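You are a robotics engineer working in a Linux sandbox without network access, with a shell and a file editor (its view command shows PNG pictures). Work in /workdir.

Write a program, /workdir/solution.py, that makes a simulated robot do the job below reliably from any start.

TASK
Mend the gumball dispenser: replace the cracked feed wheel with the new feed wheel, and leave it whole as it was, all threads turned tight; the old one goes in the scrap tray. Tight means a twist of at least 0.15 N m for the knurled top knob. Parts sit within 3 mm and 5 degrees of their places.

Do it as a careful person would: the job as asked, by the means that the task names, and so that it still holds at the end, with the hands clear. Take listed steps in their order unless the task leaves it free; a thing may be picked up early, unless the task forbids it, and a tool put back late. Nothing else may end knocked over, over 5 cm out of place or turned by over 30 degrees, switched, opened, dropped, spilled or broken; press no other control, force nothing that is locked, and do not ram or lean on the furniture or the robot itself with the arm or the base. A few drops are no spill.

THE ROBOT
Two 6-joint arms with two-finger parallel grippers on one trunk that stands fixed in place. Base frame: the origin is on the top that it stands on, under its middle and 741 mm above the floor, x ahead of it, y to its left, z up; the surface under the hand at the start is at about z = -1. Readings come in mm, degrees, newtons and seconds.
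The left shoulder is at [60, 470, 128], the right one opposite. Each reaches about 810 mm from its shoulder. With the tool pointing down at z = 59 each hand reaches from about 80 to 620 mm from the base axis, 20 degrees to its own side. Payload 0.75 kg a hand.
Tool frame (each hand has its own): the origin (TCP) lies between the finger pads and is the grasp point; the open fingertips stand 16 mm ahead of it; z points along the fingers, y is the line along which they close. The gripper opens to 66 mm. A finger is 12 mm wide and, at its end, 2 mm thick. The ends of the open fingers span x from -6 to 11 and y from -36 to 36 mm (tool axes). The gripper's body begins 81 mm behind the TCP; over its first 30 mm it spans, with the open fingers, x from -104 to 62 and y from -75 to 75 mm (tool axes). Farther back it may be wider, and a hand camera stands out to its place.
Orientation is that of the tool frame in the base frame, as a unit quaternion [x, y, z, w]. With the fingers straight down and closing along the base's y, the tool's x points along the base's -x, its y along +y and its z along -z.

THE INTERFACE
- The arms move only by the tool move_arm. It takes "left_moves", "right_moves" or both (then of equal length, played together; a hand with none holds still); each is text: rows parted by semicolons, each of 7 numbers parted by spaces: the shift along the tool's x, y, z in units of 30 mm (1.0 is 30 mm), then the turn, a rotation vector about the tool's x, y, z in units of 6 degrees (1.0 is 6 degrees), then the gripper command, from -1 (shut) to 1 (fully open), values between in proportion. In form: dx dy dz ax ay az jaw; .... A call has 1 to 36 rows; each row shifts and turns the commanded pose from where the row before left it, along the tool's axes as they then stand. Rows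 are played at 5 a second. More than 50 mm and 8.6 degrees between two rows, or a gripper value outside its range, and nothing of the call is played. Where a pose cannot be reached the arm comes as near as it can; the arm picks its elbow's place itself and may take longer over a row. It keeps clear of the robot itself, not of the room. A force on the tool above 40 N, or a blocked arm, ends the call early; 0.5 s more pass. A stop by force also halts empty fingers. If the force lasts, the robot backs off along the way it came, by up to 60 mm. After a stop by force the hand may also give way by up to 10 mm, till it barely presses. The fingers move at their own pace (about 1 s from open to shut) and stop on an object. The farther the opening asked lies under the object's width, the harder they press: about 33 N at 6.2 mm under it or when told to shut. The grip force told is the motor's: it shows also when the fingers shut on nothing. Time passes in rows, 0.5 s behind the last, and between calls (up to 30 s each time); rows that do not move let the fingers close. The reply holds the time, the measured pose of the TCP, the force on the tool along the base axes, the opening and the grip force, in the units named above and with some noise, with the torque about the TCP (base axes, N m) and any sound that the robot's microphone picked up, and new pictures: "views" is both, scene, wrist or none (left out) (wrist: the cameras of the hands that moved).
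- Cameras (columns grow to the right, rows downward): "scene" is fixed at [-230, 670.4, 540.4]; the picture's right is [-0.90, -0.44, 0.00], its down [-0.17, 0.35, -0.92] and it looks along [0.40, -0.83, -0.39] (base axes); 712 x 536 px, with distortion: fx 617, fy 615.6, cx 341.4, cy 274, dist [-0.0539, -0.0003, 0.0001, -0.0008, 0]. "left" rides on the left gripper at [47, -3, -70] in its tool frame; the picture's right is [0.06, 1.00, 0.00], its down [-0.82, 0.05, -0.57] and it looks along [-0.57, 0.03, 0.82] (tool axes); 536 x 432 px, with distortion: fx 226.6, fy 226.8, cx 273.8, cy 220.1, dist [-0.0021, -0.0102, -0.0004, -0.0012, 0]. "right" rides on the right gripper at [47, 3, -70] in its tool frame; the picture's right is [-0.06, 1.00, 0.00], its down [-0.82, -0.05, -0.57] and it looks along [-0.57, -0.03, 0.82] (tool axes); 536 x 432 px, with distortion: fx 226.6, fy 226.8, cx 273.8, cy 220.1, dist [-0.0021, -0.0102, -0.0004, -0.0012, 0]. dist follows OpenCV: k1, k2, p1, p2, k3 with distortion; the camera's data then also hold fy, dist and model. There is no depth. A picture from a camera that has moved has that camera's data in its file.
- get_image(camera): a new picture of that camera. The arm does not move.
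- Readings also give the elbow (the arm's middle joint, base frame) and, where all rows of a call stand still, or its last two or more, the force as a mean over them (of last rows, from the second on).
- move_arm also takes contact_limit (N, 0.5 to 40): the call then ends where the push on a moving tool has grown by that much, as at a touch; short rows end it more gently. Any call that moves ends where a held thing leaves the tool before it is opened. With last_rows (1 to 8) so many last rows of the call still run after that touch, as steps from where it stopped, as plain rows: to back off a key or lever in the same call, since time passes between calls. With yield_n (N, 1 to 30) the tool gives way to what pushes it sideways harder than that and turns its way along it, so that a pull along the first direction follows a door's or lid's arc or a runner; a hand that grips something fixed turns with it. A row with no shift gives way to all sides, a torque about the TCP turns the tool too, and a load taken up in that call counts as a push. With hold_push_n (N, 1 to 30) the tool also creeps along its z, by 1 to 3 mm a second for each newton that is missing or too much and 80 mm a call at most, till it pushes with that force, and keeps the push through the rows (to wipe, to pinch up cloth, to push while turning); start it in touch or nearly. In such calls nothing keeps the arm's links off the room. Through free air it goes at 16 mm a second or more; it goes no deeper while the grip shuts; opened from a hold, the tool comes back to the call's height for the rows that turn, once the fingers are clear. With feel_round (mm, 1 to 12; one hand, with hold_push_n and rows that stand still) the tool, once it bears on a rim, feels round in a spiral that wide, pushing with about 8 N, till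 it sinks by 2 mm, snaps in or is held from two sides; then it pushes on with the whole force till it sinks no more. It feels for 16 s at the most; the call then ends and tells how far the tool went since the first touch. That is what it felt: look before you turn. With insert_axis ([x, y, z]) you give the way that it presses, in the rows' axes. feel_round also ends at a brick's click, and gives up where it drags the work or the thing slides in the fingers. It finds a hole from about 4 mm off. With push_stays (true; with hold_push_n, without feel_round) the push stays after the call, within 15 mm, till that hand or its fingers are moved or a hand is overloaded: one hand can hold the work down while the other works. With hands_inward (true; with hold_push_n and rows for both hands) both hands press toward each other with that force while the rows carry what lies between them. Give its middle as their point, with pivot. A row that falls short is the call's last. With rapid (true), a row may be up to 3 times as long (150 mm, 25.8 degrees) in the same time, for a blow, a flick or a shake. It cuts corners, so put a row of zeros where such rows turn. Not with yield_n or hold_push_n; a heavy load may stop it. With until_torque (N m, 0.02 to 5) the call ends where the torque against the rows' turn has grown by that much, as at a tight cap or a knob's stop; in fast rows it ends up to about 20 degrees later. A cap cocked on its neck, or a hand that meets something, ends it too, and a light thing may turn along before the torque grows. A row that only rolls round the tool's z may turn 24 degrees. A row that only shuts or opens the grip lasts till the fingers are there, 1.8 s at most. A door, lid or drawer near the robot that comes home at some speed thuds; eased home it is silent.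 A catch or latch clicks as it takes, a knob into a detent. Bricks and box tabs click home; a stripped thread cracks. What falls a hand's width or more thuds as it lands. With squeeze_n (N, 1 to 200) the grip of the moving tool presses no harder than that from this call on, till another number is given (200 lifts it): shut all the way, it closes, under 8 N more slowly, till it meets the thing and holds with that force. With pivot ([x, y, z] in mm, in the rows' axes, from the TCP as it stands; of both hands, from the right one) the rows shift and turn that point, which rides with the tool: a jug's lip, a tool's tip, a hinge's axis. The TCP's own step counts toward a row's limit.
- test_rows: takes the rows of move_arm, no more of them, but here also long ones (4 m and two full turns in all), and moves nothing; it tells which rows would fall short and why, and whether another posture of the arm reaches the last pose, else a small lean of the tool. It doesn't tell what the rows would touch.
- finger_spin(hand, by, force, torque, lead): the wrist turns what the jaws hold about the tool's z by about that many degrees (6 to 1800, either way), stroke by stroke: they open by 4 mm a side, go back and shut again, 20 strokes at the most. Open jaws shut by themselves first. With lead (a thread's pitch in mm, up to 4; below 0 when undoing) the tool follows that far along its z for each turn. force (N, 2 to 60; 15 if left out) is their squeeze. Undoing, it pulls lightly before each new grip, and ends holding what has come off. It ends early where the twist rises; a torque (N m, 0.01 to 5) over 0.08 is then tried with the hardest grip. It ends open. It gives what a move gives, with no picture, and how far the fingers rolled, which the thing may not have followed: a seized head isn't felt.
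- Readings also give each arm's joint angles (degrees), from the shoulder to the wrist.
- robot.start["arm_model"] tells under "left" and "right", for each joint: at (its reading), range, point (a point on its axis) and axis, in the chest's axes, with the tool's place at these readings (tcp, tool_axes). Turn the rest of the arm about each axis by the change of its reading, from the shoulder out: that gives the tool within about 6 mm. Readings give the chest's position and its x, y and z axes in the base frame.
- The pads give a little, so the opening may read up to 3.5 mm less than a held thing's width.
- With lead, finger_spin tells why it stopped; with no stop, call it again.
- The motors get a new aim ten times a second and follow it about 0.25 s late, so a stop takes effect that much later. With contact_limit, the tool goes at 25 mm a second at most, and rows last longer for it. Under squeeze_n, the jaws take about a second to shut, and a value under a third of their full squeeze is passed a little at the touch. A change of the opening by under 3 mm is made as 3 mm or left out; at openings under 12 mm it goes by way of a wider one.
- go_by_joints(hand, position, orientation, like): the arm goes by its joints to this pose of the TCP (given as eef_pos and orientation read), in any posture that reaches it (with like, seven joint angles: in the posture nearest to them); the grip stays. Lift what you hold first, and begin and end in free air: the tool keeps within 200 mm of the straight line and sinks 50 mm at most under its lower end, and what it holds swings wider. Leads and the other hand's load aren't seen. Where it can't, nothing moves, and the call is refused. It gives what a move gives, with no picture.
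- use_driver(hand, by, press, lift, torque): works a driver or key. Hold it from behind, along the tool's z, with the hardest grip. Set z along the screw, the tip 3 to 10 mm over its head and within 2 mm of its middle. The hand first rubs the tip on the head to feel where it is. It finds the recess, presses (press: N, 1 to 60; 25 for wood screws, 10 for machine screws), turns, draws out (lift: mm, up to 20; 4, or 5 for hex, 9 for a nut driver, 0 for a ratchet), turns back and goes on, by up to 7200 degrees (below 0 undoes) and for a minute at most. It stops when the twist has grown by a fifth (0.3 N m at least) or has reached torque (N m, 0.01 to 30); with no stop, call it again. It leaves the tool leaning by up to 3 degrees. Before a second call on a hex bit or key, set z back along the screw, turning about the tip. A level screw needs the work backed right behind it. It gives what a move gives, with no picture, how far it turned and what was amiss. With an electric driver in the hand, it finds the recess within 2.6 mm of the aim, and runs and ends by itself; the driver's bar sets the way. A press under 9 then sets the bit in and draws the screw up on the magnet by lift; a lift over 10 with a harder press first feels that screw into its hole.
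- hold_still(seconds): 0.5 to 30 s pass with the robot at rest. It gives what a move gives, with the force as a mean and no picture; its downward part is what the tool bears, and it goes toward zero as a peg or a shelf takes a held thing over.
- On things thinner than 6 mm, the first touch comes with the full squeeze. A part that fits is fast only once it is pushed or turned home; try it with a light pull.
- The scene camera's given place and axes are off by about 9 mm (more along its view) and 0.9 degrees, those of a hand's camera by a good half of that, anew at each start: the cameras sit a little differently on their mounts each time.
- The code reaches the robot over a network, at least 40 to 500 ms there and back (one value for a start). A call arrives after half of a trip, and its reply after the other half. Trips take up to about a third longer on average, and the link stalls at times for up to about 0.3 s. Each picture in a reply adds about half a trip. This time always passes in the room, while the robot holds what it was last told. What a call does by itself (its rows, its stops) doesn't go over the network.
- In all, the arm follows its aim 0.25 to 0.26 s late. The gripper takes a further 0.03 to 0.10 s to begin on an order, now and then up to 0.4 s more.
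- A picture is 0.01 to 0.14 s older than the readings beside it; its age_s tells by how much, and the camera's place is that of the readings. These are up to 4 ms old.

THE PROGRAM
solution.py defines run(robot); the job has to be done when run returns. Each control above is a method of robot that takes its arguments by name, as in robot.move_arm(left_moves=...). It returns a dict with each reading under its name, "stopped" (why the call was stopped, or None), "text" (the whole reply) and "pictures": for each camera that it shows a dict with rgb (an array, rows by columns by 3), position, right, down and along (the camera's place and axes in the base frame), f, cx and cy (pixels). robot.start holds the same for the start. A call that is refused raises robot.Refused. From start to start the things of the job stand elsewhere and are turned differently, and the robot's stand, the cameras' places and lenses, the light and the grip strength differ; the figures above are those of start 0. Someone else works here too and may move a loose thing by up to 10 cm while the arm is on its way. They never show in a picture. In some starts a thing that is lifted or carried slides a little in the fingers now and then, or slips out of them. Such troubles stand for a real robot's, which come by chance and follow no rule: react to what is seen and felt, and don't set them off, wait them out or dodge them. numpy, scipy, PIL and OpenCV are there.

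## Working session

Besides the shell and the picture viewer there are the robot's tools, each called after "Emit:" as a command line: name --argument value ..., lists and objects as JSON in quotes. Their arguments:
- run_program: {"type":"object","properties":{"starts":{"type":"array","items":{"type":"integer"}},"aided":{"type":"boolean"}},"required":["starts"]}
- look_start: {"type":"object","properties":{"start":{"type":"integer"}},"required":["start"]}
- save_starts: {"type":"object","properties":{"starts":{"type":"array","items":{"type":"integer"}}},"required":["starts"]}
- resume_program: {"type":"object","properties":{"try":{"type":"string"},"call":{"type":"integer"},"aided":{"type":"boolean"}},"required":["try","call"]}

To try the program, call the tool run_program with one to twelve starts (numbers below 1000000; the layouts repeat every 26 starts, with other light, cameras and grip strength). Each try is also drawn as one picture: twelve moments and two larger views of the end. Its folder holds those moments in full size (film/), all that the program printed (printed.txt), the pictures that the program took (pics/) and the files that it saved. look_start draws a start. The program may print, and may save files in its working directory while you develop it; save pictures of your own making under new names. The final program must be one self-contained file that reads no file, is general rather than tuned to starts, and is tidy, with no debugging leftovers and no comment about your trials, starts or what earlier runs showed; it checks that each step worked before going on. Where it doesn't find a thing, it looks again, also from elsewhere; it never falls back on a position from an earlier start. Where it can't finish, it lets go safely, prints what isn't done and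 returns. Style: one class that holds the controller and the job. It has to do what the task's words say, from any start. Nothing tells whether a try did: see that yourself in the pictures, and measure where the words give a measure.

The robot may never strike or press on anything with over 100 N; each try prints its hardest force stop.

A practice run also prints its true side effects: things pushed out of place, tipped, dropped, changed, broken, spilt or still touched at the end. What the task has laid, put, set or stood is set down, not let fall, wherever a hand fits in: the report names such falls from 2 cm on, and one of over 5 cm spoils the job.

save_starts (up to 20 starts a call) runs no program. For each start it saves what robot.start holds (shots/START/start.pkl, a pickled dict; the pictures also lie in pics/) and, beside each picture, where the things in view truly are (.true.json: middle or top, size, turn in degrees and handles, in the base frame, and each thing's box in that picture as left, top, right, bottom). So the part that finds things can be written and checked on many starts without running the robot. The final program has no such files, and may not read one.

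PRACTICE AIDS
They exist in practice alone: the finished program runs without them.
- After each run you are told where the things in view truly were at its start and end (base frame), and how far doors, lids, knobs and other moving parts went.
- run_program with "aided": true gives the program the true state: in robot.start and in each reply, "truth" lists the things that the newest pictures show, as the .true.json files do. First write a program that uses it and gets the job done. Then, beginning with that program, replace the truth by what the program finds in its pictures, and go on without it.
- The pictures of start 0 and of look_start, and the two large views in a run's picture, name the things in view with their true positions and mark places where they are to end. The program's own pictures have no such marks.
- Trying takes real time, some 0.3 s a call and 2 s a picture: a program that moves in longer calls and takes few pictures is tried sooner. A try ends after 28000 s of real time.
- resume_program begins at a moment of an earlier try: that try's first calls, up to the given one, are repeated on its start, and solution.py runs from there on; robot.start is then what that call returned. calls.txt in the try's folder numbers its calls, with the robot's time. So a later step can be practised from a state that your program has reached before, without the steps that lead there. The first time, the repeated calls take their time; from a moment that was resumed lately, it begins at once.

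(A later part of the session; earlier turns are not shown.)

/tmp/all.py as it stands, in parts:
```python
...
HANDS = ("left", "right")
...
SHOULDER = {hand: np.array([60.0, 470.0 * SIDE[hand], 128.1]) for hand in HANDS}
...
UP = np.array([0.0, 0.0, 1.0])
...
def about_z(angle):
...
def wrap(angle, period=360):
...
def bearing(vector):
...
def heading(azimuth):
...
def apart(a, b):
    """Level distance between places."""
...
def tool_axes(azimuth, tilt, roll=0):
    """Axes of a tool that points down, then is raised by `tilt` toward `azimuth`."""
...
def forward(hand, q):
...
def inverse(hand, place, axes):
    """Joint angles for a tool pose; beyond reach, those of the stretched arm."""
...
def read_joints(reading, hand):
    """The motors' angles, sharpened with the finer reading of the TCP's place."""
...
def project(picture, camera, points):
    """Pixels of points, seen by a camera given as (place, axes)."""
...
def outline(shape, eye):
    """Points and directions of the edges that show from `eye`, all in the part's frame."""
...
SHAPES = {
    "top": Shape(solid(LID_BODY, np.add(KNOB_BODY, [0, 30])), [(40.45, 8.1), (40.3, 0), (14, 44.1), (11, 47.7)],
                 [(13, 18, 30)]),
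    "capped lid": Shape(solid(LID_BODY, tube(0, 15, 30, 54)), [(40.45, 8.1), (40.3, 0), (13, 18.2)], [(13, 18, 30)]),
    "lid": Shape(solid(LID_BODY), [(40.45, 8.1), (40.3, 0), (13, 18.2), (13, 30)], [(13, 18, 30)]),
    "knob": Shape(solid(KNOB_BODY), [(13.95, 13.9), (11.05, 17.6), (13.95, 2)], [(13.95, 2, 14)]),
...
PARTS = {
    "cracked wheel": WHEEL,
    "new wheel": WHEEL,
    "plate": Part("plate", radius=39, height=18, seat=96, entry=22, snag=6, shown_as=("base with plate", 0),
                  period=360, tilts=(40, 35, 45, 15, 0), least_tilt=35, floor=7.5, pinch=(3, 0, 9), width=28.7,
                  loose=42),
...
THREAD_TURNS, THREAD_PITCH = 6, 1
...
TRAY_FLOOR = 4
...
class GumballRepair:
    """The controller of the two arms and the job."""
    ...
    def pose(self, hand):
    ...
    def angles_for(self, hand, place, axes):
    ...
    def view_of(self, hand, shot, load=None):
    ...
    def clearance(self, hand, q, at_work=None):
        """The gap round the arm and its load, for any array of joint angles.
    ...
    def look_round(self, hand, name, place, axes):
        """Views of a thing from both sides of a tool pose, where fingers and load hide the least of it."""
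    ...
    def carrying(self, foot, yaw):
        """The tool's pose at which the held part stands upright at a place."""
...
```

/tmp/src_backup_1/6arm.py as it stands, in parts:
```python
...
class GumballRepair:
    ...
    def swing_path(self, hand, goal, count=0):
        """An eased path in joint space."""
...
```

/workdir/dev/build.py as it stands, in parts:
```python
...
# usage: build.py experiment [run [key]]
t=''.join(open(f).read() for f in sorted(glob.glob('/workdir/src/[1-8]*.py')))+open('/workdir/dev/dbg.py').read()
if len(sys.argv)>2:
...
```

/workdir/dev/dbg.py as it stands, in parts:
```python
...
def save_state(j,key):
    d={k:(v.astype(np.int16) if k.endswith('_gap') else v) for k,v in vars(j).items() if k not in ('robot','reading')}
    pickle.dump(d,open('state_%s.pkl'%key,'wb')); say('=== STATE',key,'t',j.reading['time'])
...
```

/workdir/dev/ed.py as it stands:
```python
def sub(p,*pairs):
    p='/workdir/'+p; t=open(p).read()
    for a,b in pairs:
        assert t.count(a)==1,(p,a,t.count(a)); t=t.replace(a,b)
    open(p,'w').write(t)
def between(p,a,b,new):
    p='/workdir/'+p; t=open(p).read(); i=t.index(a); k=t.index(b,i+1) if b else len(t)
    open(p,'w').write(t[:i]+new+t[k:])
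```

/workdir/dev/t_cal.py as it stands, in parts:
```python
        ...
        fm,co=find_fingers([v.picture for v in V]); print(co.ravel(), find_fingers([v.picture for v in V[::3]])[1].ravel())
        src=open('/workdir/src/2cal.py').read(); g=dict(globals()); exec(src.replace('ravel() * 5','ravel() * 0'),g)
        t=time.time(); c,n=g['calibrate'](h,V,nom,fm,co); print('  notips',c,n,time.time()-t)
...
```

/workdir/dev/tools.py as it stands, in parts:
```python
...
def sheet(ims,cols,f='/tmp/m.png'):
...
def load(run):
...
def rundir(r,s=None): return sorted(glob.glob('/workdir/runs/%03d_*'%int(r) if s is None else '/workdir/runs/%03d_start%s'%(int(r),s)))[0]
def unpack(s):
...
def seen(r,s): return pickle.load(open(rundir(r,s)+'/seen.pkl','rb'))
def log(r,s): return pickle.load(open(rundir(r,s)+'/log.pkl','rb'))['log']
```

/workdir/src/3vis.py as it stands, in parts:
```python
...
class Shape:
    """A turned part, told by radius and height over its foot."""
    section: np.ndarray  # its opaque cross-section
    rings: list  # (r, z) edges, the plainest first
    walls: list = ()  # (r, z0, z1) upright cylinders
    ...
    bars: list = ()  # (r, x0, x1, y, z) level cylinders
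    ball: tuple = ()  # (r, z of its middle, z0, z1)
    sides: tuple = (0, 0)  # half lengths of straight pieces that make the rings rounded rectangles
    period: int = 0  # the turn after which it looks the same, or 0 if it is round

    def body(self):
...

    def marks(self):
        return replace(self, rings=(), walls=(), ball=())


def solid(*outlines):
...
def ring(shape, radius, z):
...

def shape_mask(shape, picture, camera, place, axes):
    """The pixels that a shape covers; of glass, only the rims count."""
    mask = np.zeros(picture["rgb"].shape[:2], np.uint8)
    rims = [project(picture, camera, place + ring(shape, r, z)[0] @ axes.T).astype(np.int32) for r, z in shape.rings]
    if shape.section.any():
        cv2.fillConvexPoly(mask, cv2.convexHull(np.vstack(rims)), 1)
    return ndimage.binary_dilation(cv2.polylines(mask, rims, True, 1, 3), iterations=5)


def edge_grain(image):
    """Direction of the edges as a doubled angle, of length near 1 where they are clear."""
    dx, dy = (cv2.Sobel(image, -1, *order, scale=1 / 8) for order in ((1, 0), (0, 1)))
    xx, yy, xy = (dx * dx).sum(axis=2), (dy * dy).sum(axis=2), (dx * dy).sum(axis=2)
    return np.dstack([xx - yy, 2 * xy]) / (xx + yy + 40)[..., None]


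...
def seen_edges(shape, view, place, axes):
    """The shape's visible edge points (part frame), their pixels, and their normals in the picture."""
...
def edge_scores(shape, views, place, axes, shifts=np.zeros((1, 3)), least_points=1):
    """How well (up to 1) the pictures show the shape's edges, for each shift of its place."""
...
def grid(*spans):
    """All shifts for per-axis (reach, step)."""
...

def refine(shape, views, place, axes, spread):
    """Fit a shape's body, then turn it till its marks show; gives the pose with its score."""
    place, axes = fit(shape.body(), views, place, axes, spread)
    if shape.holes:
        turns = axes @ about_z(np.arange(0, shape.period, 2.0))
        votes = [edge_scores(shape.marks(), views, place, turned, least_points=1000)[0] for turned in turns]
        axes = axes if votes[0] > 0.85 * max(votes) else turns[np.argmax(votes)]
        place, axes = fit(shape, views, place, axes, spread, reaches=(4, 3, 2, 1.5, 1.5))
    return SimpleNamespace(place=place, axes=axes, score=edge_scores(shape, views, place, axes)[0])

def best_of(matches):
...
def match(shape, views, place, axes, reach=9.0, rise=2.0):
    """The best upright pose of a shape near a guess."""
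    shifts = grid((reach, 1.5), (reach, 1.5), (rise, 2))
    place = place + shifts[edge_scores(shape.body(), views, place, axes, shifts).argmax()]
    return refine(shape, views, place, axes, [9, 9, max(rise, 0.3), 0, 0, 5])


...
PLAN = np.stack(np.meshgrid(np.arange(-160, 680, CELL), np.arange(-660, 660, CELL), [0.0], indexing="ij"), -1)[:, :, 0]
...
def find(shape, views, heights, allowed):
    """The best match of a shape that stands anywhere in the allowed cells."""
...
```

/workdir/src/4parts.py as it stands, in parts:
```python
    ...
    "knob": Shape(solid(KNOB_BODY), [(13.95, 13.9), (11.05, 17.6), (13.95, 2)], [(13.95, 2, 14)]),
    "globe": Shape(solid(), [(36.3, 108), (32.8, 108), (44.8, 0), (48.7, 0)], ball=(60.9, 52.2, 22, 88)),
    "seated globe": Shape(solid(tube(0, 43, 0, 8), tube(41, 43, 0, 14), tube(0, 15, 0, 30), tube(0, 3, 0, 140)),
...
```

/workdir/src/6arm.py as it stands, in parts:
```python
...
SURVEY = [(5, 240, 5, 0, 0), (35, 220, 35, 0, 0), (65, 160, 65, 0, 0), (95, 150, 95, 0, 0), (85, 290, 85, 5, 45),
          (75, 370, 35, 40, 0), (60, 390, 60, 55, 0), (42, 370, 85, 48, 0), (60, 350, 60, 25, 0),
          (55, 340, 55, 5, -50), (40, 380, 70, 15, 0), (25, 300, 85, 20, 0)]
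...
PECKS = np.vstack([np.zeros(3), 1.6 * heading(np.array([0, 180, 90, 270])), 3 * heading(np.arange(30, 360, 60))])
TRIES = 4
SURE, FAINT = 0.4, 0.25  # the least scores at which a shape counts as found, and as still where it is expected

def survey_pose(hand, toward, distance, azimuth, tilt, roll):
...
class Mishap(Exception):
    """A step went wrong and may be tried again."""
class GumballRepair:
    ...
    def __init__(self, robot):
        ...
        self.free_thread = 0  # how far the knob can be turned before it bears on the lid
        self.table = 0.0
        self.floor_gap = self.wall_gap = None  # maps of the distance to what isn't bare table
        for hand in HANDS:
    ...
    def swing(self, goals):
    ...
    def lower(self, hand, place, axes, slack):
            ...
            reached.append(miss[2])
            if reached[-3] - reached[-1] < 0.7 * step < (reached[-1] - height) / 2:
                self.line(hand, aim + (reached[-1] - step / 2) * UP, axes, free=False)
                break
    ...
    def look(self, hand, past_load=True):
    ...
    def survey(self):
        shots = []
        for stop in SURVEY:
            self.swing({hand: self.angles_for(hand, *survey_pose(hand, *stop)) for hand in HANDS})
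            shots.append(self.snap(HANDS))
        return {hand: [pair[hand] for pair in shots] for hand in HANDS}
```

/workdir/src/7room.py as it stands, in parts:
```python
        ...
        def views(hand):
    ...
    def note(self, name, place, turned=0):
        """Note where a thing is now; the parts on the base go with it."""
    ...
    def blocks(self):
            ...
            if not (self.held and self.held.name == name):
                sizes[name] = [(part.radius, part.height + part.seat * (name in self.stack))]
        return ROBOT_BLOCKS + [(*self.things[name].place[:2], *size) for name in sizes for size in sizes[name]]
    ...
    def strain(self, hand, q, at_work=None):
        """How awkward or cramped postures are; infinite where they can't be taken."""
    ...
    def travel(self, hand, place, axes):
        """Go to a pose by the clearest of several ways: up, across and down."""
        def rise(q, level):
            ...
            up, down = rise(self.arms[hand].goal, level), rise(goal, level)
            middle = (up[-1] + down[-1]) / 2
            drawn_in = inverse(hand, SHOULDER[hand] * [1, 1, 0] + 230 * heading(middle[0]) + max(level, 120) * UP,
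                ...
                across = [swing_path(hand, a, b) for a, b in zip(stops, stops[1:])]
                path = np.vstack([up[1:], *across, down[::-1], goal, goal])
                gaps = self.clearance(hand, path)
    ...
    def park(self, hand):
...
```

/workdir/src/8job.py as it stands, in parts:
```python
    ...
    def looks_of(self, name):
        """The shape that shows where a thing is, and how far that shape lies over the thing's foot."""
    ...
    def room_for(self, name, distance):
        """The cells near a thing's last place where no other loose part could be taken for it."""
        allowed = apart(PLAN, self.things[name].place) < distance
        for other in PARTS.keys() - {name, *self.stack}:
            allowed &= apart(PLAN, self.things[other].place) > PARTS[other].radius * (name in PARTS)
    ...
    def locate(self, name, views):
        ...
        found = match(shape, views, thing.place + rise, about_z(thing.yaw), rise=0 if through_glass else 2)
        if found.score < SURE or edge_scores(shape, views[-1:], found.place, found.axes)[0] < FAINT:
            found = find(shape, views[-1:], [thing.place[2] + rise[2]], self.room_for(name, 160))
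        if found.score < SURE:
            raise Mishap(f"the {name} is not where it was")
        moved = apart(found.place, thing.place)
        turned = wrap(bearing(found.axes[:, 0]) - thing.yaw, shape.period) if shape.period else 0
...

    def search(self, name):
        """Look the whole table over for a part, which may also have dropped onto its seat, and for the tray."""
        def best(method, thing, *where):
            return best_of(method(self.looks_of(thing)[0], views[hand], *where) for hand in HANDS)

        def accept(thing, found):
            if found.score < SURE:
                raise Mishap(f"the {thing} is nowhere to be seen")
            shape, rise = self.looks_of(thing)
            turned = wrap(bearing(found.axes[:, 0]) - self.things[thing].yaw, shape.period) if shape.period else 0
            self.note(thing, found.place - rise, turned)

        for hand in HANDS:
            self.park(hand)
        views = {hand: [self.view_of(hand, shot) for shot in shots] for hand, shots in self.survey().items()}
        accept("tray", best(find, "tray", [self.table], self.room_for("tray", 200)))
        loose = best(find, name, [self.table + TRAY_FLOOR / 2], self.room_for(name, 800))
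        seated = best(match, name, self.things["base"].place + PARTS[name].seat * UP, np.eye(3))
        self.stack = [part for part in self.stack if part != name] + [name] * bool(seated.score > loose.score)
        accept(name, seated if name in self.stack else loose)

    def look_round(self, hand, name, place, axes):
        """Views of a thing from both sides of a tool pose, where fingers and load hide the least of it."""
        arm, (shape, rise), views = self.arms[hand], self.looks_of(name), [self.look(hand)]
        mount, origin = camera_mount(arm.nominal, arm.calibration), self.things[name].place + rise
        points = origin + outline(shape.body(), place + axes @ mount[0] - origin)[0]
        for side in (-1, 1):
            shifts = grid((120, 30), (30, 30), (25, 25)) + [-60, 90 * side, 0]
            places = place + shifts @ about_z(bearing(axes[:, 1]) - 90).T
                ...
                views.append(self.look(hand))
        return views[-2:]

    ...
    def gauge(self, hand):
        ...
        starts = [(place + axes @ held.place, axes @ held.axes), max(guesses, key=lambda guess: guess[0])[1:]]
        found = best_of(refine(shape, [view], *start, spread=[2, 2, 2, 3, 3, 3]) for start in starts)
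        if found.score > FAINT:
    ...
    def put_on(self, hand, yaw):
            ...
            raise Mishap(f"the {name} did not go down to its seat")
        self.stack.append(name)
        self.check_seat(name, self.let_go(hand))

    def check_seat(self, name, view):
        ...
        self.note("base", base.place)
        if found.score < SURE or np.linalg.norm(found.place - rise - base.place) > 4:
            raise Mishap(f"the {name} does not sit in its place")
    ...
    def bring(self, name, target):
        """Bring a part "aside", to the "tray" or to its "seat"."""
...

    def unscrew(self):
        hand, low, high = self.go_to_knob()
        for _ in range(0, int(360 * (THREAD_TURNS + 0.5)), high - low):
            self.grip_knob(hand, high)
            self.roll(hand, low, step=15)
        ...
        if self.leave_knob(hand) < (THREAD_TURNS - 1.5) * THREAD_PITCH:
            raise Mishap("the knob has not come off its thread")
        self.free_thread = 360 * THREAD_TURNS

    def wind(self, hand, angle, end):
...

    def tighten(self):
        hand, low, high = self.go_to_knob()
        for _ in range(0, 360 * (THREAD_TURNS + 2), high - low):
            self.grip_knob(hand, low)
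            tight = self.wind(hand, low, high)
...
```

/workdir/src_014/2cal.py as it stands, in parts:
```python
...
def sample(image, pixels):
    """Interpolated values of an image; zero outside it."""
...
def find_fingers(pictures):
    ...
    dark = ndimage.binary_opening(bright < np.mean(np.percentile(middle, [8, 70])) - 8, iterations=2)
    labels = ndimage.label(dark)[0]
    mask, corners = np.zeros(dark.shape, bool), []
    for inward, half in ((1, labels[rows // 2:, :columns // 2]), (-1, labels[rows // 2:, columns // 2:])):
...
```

View /tmp/m.png

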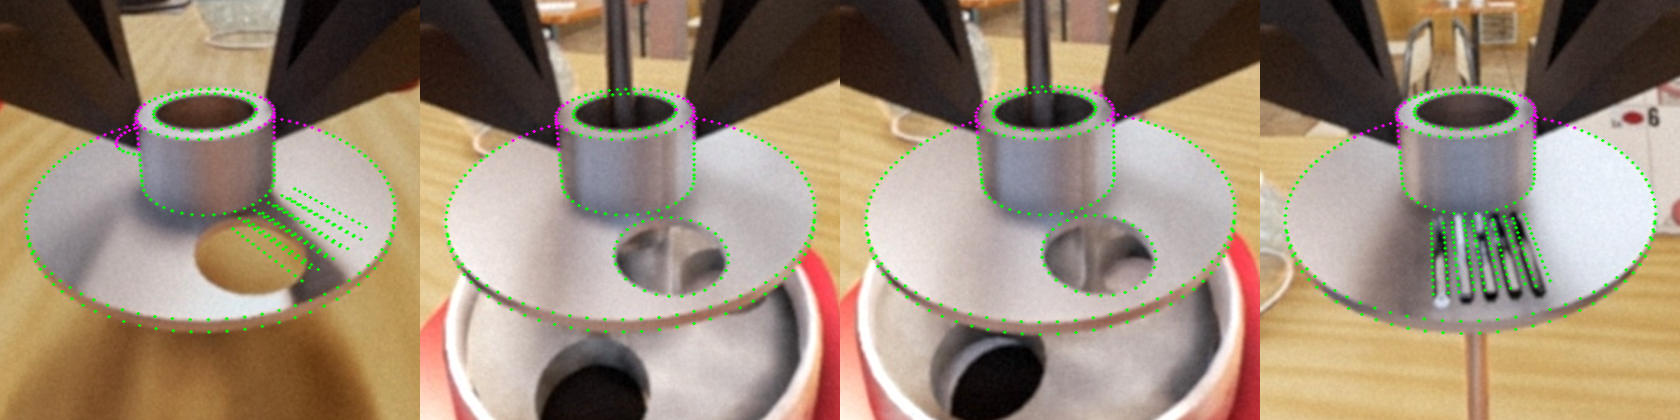

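```bash
cd /workdir && cat >> dev/tools.py <<'EOF'
def job_at(r,s,key,call,gauge=None,name=None):
    j=GumballRepair.__new__(GumballRepair); vars(j).update(pickle.load(open(rundir(r,s)+'/state_%s.pkl'%key,'rb'))); n,k,d=log(r,s)[call]; j.reading=d
    h='left' if 'left_moves' in k else 'right'
    for x in HANDS: j.arms[x].goal=d['arms'][x]['goal']
    if gauge is not None:
        _,V,p,R=seen(r,s)[gauge]; P,A=j.pose(h); j.held=SimpleNamespace(name=name,place=(p-P)@A,axes=A.T@R); j.pic=unpack(V[0]).picture
    return j,h
EOF
python3 - <<'EOF'
exec(open('/workdir/dev/tools.py').read())
j,h=job_at(22,3,'globe_seat',412,50,'globe')
print(j.pose(h)[0],{k:v.place.round() for k,v in j.things.items()})
over=j.carrying(j.things['base'].place+245*UP,0); print(over[0],j.angles_for(h,*over),j.clearance(h,j.angles_for(h,*over)),j.arms[h].goal)
shot=SimpleNamespace(picture=j.pic,q=read_joints(j.reading,h),width=45)
j.look=lambda h:j.view_of(h,shot,j.held)
def play(p): print('ok',len(p[h])); j.arms[h].goal=p[h][-1]
j.play=play
T=j.travel
def trav(h,p,R):
    q=j.angles_for(h,p,R); print('to',p,q,j.clearance(h,q))
    try: T(h,p,R)
    except Mishap as e:
        fr=e.__traceback__.tb_next.tb_frame.f_locals
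        for c,g,path in fr['ways'][-6:]: print(round(c),g[0].round(),g.min().round(),forward(h,path[g.argmin()])[0].round(),forward(h,path)[0][:,2].max().round())
j.travel=trav
j.look_round(h,'base',*over)
EOF
```

```text
[449.27  40.03 139.96] {'base': array([ 181., -202.,   -7.]), 'cracked wheel': array([103., 217.,  -2.]), 'plate': array([ 181., -202.,   89.]), 'globe': array([459.,  37.,  -5.]), 'lid': array([317.,  13.,  -5.]), 'knob': array([429., -71.,  -6.]), 'new wheel': array([ 181., -202.,   81.]), 'tray': array([101., 216.,  -8.])}
[ 181.91 -200.28  350.11] [ 68.55 -26.48  96.63  -4.35  80.61   8.46] 15.433999347128747 [52.9  43.01 43.63 -1.57 63.84  3.37]
to [ 225.   -364.42  325.11] [ 11.43 -42.66 110.95  21.64  91.   -43.87] 39.0
1373 34.0 -19.0 [ 437. -167.  355.] 390.0
1323 34.0 -20.0 [ 394. -178.  361.] 380.0
1445 34.0 -23.0 [ 431. -177.  358.] 410.0
798 34.0 -16.0 [ 404. -158.  356.] 410.0
541 34.0 -15.0 [ 432. -174.  367.] 435.0
352 34.0 -13.0 [ 405. -157.  366.] 440.0
to [  73.93 -206.69  325.11] [100.68 -30.99 104.71 -18.95  83.44  39.34] 42.16653826391969
ok 52
```

```bash
cd /workdir && python3 - <<'EOF'
exec(open('/workdir/dev/tools.py').read())
ims=[]
for r,s,g,k in ((22,4,50,51),(20,0,61,62)):
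    S=seen(r,s); _,GV,gp,gR=S[g]; c=GV[0][1]; lp,lR=(gp-c[0])@c[1],c[1].T@gR
    for v in S[k][1][:1]:
        v=unpack(v); im=v.picture['rgb'][:,:,::-1].copy()
        px=project(v.picture,(np.zeros(3),np.eye(3)),lp+outline(SHAPES['globe'],-lp@lR)[0]@lR.T)
        cv2.polylines(im,[cv2.convexHull(px.astype(np.int32))],True,(0,255,0),1); im[v.usable<.5]//=2
        ims.append(im[::-1,::-1])
import glob
f=sorted(glob.glob('/workdir/runs/022_start2/pics/*.png')); print(len(f),f[:4])
for h in HANDS:
    P=[cv2.imread(x) for x in f if h in x][-12:]
    grey=np.array([p.mean(2) for p in P]); ims.append(cv2.cvtColor(np.sort(grey,0)[6:].mean(0).astype(np.uint8),cv2.COLOR_GRAY2BGR))
sheet([cv2.resize(i,None,fx=.75,fy=.75) for i in ims],4)
EOF
```

```text
27 ['/workdir/runs/022_start2/pics/000_left.png', '/workdir/runs/022_start2/pics/000_right.png', '/workdir/runs/022_start2/pics/000_scene.png', '/workdir/runs/022_start2/pics/005_left.png']
```

View /tmp/m.png

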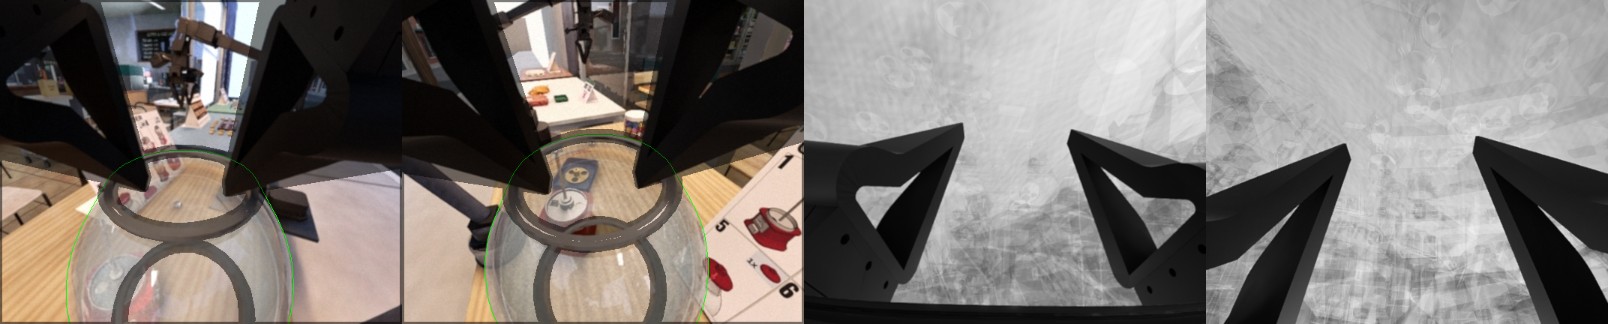

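```bash
cd /workdir && cat > /tmp/e.py <<'EOF'
exec(open('/workdir/dev/ed.py').read())
between('src/3vis.py','def shape_mask','def edge_grain','''def shape_mask(shape, picture, camera, place, axes):
    """The pixels that a shape hides."""
    def pixels(points):
        return project(picture, camera, place + points @ axes.T).astype(np.int32)

    mask = np.zeros(picture["rgb"].shape[:2], np.uint8)
    cv2.fillConvexPoly(mask, cv2.convexHull(pixels(outline(shape, (camera[0] - place) @ axes)[0])), 1)
    openings = [pixels(ring(shape, r, z)[0]) for r, z in shape.openings]
    for opening in openings:
        cv2.fillPoly(mask, [opening], 0)
    return ndimage.binary_dilation(cv2.polylines(mask, openings, True, 1, 5), iterations=5)


''')
sub('src/3vis.py',('''    sides: tuple''','''    openings: list = ()  # (r, z) of the rims within which one can see through it
    sides: tuple'''),
('''    def marks(self):
        return replace(self, rings=(), walls=(), ball=())
''','''    def marks(self):
        """Its holes and its bars as shapes of their own."""
        return [Shape(self.section, [], **{kind: getattr(self, kind)}) for kind in ("holes", "bars") if getattr(self, kind)]
'''),
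('def refine(shape, views, place, axes, spread):','def refine(shape, views, place, axes, spread, play=180):'),
('''then turn it till its marks show;''','''then turn it by up to `play` till its marks show;'''),
('''        turns = axes @ about_z(np.arange(0, shape.period, 2.0))
        votes = [edge_scores(shape.marks(), views, place, turned, least_points=1000)[0] for turned in turns]
        axes = axes if votes[0] > 0.85 * max(votes) else turns[np.argmax(votes)]
''','''        angles = grid((min(play, shape.period / 2), 2))[:, 0]
        votes = [sum(edge_scores(marks, views, place, turned, least_points=100)[0] for marks in shape.marks())
                 for turned in axes @ about_z(angles)]
        axes = axes @ about_z(angles[np.argmax(votes * (1 + 0.2 * np.exp(-(angles / 6) ** 2)))])
'''))
sub('src/2cal.py',('''    labels = ndimage.label(dark)[0]
''','''    labels = ndimage.label(dark & (np.arange(columns) != columns // 2))[0]  # the gripper's rail may join them
'''))
sub('src/4parts.py',('ball=(60.9, 52.2, 22, 88)),','''ball=(60.9, 52.2, 22, 88),
                   openings=[(32.8, 108), (44.8, 0)]),'''))
between('src/7room.py','''            middle = (up[-1]''','''                path = np.vstack([up[1:]''','''            drawn_in = [inverse(hand, SHOULDER[hand] * [1, 1, 0] + 230 * heading(q[0]) + max(level, 120) * UP,
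                                tool_axes(q[0], 15, q[5])) for q in np.linspace(up[-1], down[-1], 3)]
            for by_way_of in ([], *([stop] for stop in drawn_in), drawn_in[::2]):
                stops = [up[-1], *by_way_of, down[-1]]
                across = [swing_path(hand, a, b) for a, b in zip(stops, stops[1:])]
''')
sub('src/6arm.py',('''            if reached[-3] - reached[-1] < 0.7 * step < (reached[-1] - height) / 2:
''','''            lag, push = (reached[-1] - height) / step, self.reading[hand + "_wrist_force"][2]
            if reached[-3] - reached[-1] < 0.7 * step and lag > (1.4 if push > TOUCH else 4):
'''),('TRIES = 4\n','TOUCH = 9  # an upward force (N) that is more than the joints\' friction\nTRIES = 4\n'))
between('src/8job.py','''            shifts = grid((120, 30)''','''        return views[-2:]''','''            moves = grid((120, 30), (60, 30), (25, 25), (20, 20)) + [-60, 90 * side, 0, 0]
            places, turned = place + moves[:, :3] @ about_z(bearing(axes[:, 1]) - 90).T, about_z(moves[:, 3]) @ axes
            pixels = project(views[0].picture, ((places + turned @ mount[0])[:, None], turned @ mount[1]), points)
            detours = np.linalg.norm((moves - [0, 60 * side, 0, 0]) / [60, 60, 60, 20], axis=1)
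            costs = (self.strain(hand, self.angles_for(hand, places, turned)) + detours
                     - 12 * sample(views[0].usable, pixels).mean(axis=1))
            if np.isfinite(costs).any():
                self.travel(hand, places[costs.argmin()], turned[costs.argmin()])
                views.append(self.look(hand))
''')
sub('src/8job.py',('spread=[2, 2, 2, 3, 3, 3]) for','[2, 2, 2, 3, 3, 3], play=16) for'),
('''        if found.score < SURE or edge_scores(shape, views[-1:], found.place, found.axes)[0] < FAINT:
            found = find(shape, views[-1:], [thing.place[2] + rise[2]], self.room_for(name, 160))
        if found.score < SURE:
            raise Mishap(f"the {name} is not where it was")
''','''        wanted = FAINT if apart(found.place, thing.place) < 4 else SURE
        if min(found.score, 1.5 * edge_scores(shape, views[-1:], found.place, found.axes)[0]) < wanted:
            found = find(shape, views[-1:], [thing.place[2] + rise[2]], self.room_for(name, 160))
            if found.score < SURE:
                raise Mishap(f"the {name} is not where it was")
'''))
sub('src/3vis.py',('''    place = place + shifts[edge_scores(shape.body(), views, place, axes, shifts).argmax()]
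    return refine(shape, views, place, axes, [9, 9, max(rise, 0.3), 0, 0, 5])
''','''    scores = edge_scores(shape.body(), views, place, axes, shifts)
    picks = {scores.argmax(), (scores - np.linalg.norm(shifts, axis=1) / 20).argmax()}
    return best_of(refine(shape, views, place + shifts[pick], axes, [9, 9, max(rise, 0.3), 0, 0, 5]) for pick in picks)
'''))
sub('dev/dbg.py',("if k.endswith('_gap') else v","if k.endswith('_gap') and v is not None else v"))
EOF
python3 /tmp/e.py && cat > dev/t21.py <<'EOF'
# re-match recorded plate/wheel views from a wrong yaw
exec(open('/workdir/dev/tools.py').read())
n=0; t0=time.time()
for f in sorted(glob.glob('/workdir/runs/02[02]*/seen.pkl')):
    for i,(nm,V,p,R) in enumerate(pickle.load(open(f,'rb'))):
        if 'plate' in nm and len(V)==1:
            r=refine(SHAPES[nm],[unpack(v) for v in V],p,R@about_z(77.),[2,2,2,0,0,5]); e=bearing((R.T@r.axes)[:,0]); n+=1
            if abs(e)>1.5: print(f.split('/')[-2],i,nm,'%.1f %.2f'%(e,r.score))
print(n,(time.time()-t0)/n)
nm,V,p,R=seen(22,6)[58]; r=match(SHAPES[nm],[unpack(v) for v in V],p-[1.5,-4.6,-4.5],R,rise=6); print(r.place-p+[1.5,-4.6,-4.5],r.score)
for s,c,g in((3,412,50),(4,426,50),(7,454,58)):
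    j,h=job_at(22,s,'globe_seat',c,g,'globe'); over=j.carrying(j.things['base'].place+245*UP,0)
    shot=SimpleNamespace(picture=j.pic,q=read_joints(j.reading,h),width=45); j.look=lambda h:j.view_of(h,shot,j.held)
    def play(p):
        q=j.arms[h].goal=p[h][-1]; v=j.view_of(h,SimpleNamespace(picture=j.pic,q=q-j.arms[h].calibration[:6],width=45),j.held)
        px=seen_edges(SHAPES['base with plate'].body(),v,j.things['base'].place,np.eye(3))[1]
        print(s,len(p[h]),(forward(h,q)[0]-over[0])@about_z(bearing(over[1][:,1])-90),sample(v.usable,px).mean(),px.mean(0),time.time()-t0)
    j.play=play; t0=time.time(); j.look_round(h,'base',*over)
EOF
python3 dev/t21.py
```

```text
020_start0 19 base with plate 1.7 0.71
020_start0 22 base with plate -4.4 0.73
020_start0 24 plate 170.9 0.66
020_start0 25 plate 171.2 0.73
020_start27 22 plate 4.9 0.69
020_start27 43 plate -6.1 0.68
020_start28 23 plate -2.9 0.76
020_start28 61 base with plate 158.4 0.27
020_start28 62 base with plate 43.4 0.23
020_start28 63 base with plate -97.2 0.24
022_start1 23 plate 3.0 0.66
022_start1 24 plate 3.0 0.66
022_start1 48 plate 5.0 0.56
022_start3 22 plate -3.0 0.66
022_start3 46 plate 1.6 0.64
022_start4 47 base with plate 5.9 0.66
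022_start4 52 base with plate -61.5 0.20
022_start4 53 base with plate -73.4 0.19
022_start4 54 base with plate 95.0 0.18
022_start4 61 base with plate 87.2 0.24
022_start4 62 base with plate -69.0 0.23
022_start4 63 base with plate -66.3 0.11
022_start4 70 base with plate 83.2 0.20
022_start4 71 base with plate -71.0 0.18
022_start4 72 base with plate -90.4 0.12
022_start4 79 base with plate -77.0 0.18
022_start4 80 base with plate 37.6 0.09
022_start4 81 base with plate -148.8 0.12
022_start6 19 base with plate -2.3 0.72
022_start6 22 plate -9.1 0.65
022_start6 49 plate 2.9 0.83
022_start6 50 plate 3.1 0.74
022_start7 30 plate -4.9 0.68
022_start7 31 plate -5.0 0.68
022_start7 51 plate -2.2 0.69
022_start7 60 base with plate -77.0 0.28
022_start7 61 base with plate 129.8 0.11
022_start7 62 base with plate -28.7 0.12
022_start7 69 base with plate 172.2 0.22
022_start7 70 base with plate 172.1 0.22
022_start7 71 base with plate -81.0 0.26
022_start7 78 base with plate 164.6 0.20
022_start7 79 base with plate 11.0 0.10
022_start7 80 base with plate -65.8 0.24
022_start7 87 base with plate -73.2 0.22
022_start7 88 base with plate -73.1 0.22
022_start7 89 base with plate -117.2 0.11
130 0.23274975373194767
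[ 0.6  -1.7  -2.42] 0.5770731334282394
3 42 [-86.53 -29.55  26.15] 0.9487782 [265.07  58.61] 0.1369636058807373
3 15 [-86.53  30.45  26.15] 0.9469137 [242.39  56.11] 0.26608872413635254
4 42 [-91.79 -29.57  25.65] 0.8779002 [305.83  46.59] 0.13907241821289062
4 14 [-91.79  30.43  25.65] 0.90995765 [282.57  49.32] 0.2703115940093994
7 42 [-88.47 -31.9   24.07] 0.947016 [303.12  56.11] 0.14116859436035156
7 12 [-88.47  28.1   24.07] 0.9267302 [255.57  52.2 ] 0.27432751655578613
```

```bash
cd /workdir && sed -i 's/least_points=100)/least_points=15)/' src/3vis.py && sed -i 's/if abs(e)>1.5:/if abs(e)>1.5 and r.score>.35:/; /^for s,c,g/,$d' dev/t21.py && python3 dev/t21.py | tr '\n' ';'; cat >> dev/tools.py <<'EOF'
def shots_of(r,s,a=0,b=9999):
    L=log(r,s); out={}
    for h in HANDS:
        F=sorted(glob.glob(rundir(r,s)+'/pics/*_%s.png'%h),key=lambda f:int(f.split('/')[-1].split('_')[0]))[1:]
        C=[(i,d) for i,(n,k,d) in enumerate(L) if h in d['pictures']]; assert len(F)==len(C),(len(F),len(C))
        out[h]=[SimpleNamespace(call=i,picture=dict(d['pictures'][h],rgb=cv2.imread(f)[:,:,::-1].copy()),q=read_joints(d,h),width=d[h+'_width']) for f,(i,d) in zip(F,C) if a<=i<b]
    return out
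EOF
cat > dev/t22.py <<'EOF'
exec(open('/workdir/dev/tools.py').read())
for r,s,key,a,name in ((20,27,'tighten',610,'knob'),(22,8,'knob_seat',521,'knob'),(22,7,'knob_aside',126,'knob'),(22,1,'lid_seat',523,'lid'),(22,6,'globe_seat',471,'globe'),(22,4,'globe_seat',572,'globe'),(20,0,'plate_aside',215,'plate')):
    j,h=job_at(r,s,key,a); S=shots_of(r,s,a,a+28); V={h:[j.view_of(h,x) for x in S[h][:12]] for h in HANDS}; sh=SHAPES[PARTS[name].shape]; t0=time.time()
    ok=j.room_for(name,800)&(j.wall_gap>0)
    L=[find(sh,V[h],[j.table+2],ok) for h in HANDS]; b=best_of(L)
    print(r,s,name,'loose',*['%s %.2f'%(x.place.round(),x.score) for x in L],'next %.2f'%best_of(find(sh,V[h],[j.table+2],ok&(apart(PLAN,b.place)>50)) for h in HANDS).score,'seated',*['%.2f'%match(sh,V[h],j.things['base'].place+PARTS[name].seat*UP,np.eye(3)).score for h in HANDS])
EOF
python3 dev/t22.py
```

```text
020_start0 19 base with plate 1.7 0.71;020_start0 24 plate 170.9 0.66;020_start0 25 plate 171.2 0.73;020_start27 22 plate 4.9 0.69;020_start28 19 base with plate -2.5 0.68;020_start28 20 base with plate 7.1 0.70;020_start28 23 plate -2.9 0.76;022_start1 23 plate 3.0 0.66;022_start1 24 plate 3.0 0.66;022_start1 46 plate 158.3 0.83;022_start1 48 plate -145.8 0.78;022_start3 22 plate -3.0 0.66;022_start6 19 base with plate -2.3 0.72;022_start6 22 plate -9.1 0.65;022_start6 23 plate -9.4 0.52;022_start7 30 plate -4.9 0.68;022_start7 31 plate -5.0 0.68;022_start7 51 plate -3.1 0.69;130 0.232872592485868;[ 0.6  -1.7  -2.42] 0.5770731334282394;20 27 knob loose [-33. 204.  10.] 0.35 [ 58. 221.   3.] 0.24 next 0.28 seated 0.26 0.31
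22 8 knob loose [453. -90. -10.] 0.50 [455. -92.  -9.] 0.55 next 0.32 seated 0.09 0.10
22 7 knob loose [429. 178.  -2.] 0.60 [429. 177.  -4.] 0.37 next 0.40 seated 0.08 0.08
22 1 lid loose [374. -15.  -1.] 0.80 [372. -16.   2.] 0.70 next 0.36 seated 0.30 0.15
22 6 globe loose [ 9.  9. -6.] 0.30 [260. -37.  -0.] 0.25 next 0.29 seated 0.65 0.64
22 4 globe loose [456. 122.  -2.] 0.62 [455. 124.  -4.] 0.67 next 0.33 seated 0.31 0.32
20 0 plate loose [-4. 18. -2.] 0.32 [14. -5. -0.] 0.34 next 0.33 seated 0.53 0.50
```

```bash
cd /workdir && cat > /tmp/e.py <<'EOF'
exec(open('/workdir/dev/ed.py').read())
between('src/8job.py','    def search(','    def look_round','''    def search(self, name):
        """Look the whole table over for the tray and for a part, which may also be anywhere down the rod."""
        def seek(method, thing, *where):
            return best_of(method(self.looks_of(thing)[0], views[hand], *where) for hand in HANDS)

        def accept(thing, found):
            period = self.looks_of(thing)[0].period
            self.note(thing, found.place, period and wrap(bearing(found.axes[:, 0]) - self.things[thing].yaw, period))

        for hand in HANDS:
            self.park(hand)
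        views = {hand: [self.view_of(hand, shot) for shot in shots] for hand, shots in self.survey().items()}
        tray = seek(find, "tray", [self.table], self.room_for("tray", 200))
        if tray.score > SURE:
            accept("tray", tray)
        seat = self.things["base"].place + PARTS[name].seat * UP
        on_table = seek(find, name, [self.table + TRAY_FLOOR / 2], self.room_for(name, 800))
        on_rod = seek(match, name, seat + 10 * UP, np.eye(3), 4.5, 16)
        found = on_table if on_table.score > max(on_rod.score, 1.1 * SURE) else on_rod
        if found.score < FAINT:
            raise Mishap(f"the {name} is nowhere to be seen")
        seated = found is on_rod and found.place[2] < seat[2] + 4
        self.stack = [part for part in self.stack if part != name] + [name] * bool(seated)
        accept(name, found)

''')
sub('src/8job.py',('''        allowed = apart(PLAN, self.things[name].place) < distance
''','''        allowed = (apart(PLAN, self.things[name].place) < distance) & (self.wall_gap > 0)
'''),
('''    def unscrew(self):
''','''    def unscrew(self):
        if "knob" not in self.stack:
            return
'''),
('''    def tighten(self):
''','''    def tighten(self):
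        if "knob" not in self.stack:
            self.bring("knob", "seat")
'''),
('''            raise Mishap("the knob has not come off its thread")
        self.free_thread = 360 * THREAD_TURNS
''','''            raise Mishap("the knob has not come off its thread")
'''),
('''        self.stack.append(name)
        self.check_seat''','''        self.stack.append(name)
        self.free_thread = 360 * THREAD_TURNS
        self.check_seat'''),
('''- base.place) > 4:''','''- base.place) > max(PARTS[name].snag / 2, 4):'''))
sub('src/7room.py',('part.height + part.seat * (name in self.stack)','part.height + self.things[name].place[2] - self.table'))
sub('src/6arm.py',('''        shots = []
        for stop in SURVEY:
            self.swing({hand: self.angles_for(hand, *survey_pose(hand, *stop)) for hand in HANDS})
''','''        """Pictures of the table from both hands, from other places each time."""
        shots, offset = [], next(self.survey_offsets)
        for toward, *stop in SURVEY:
            self.swing({hand: self.angles_for(hand, *survey_pose(hand, toward + offset, *stop)) for hand in HANDS})
'''),('''        self.table = 0.0
''','''        self.survey_offsets = itertools.cycle([0, -6, 3, -3])
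        self.table = 0.0
'''))
EOF
python3 /tmp/e.py && cat >> dev/sum.py <<'EOF'
    last={}
    for i,(n,k,d) in enumerate(L):
        for t in d.get('truth') or []:
            if 'centre' in t:
                c=np.array(t['centre']); near=min(np.linalg.norm(c-d[h+'_eef_pos']) if d[h+'_grasp_force']>3 or abs(d[h+'_width']-47)<5 else 999 for h in('left','right'))<70
                p=last.get(t['name'])
                if p and not near and not p[1] and np.linalg.norm(c-p[0])>6: print('     MOVED',i,t['name'],p[0],c,t['tilt'])
                last[t['name']]=c,near
EOF
python3 dev/sum.py 22 | grep MOVED; python3 dev/sum.py 20 | grep MOVED; python3 dev/build.py e12
```

```text
     MOVED 555 globe lid [372. -14.  13.] [353.  47.  13.] 0
```

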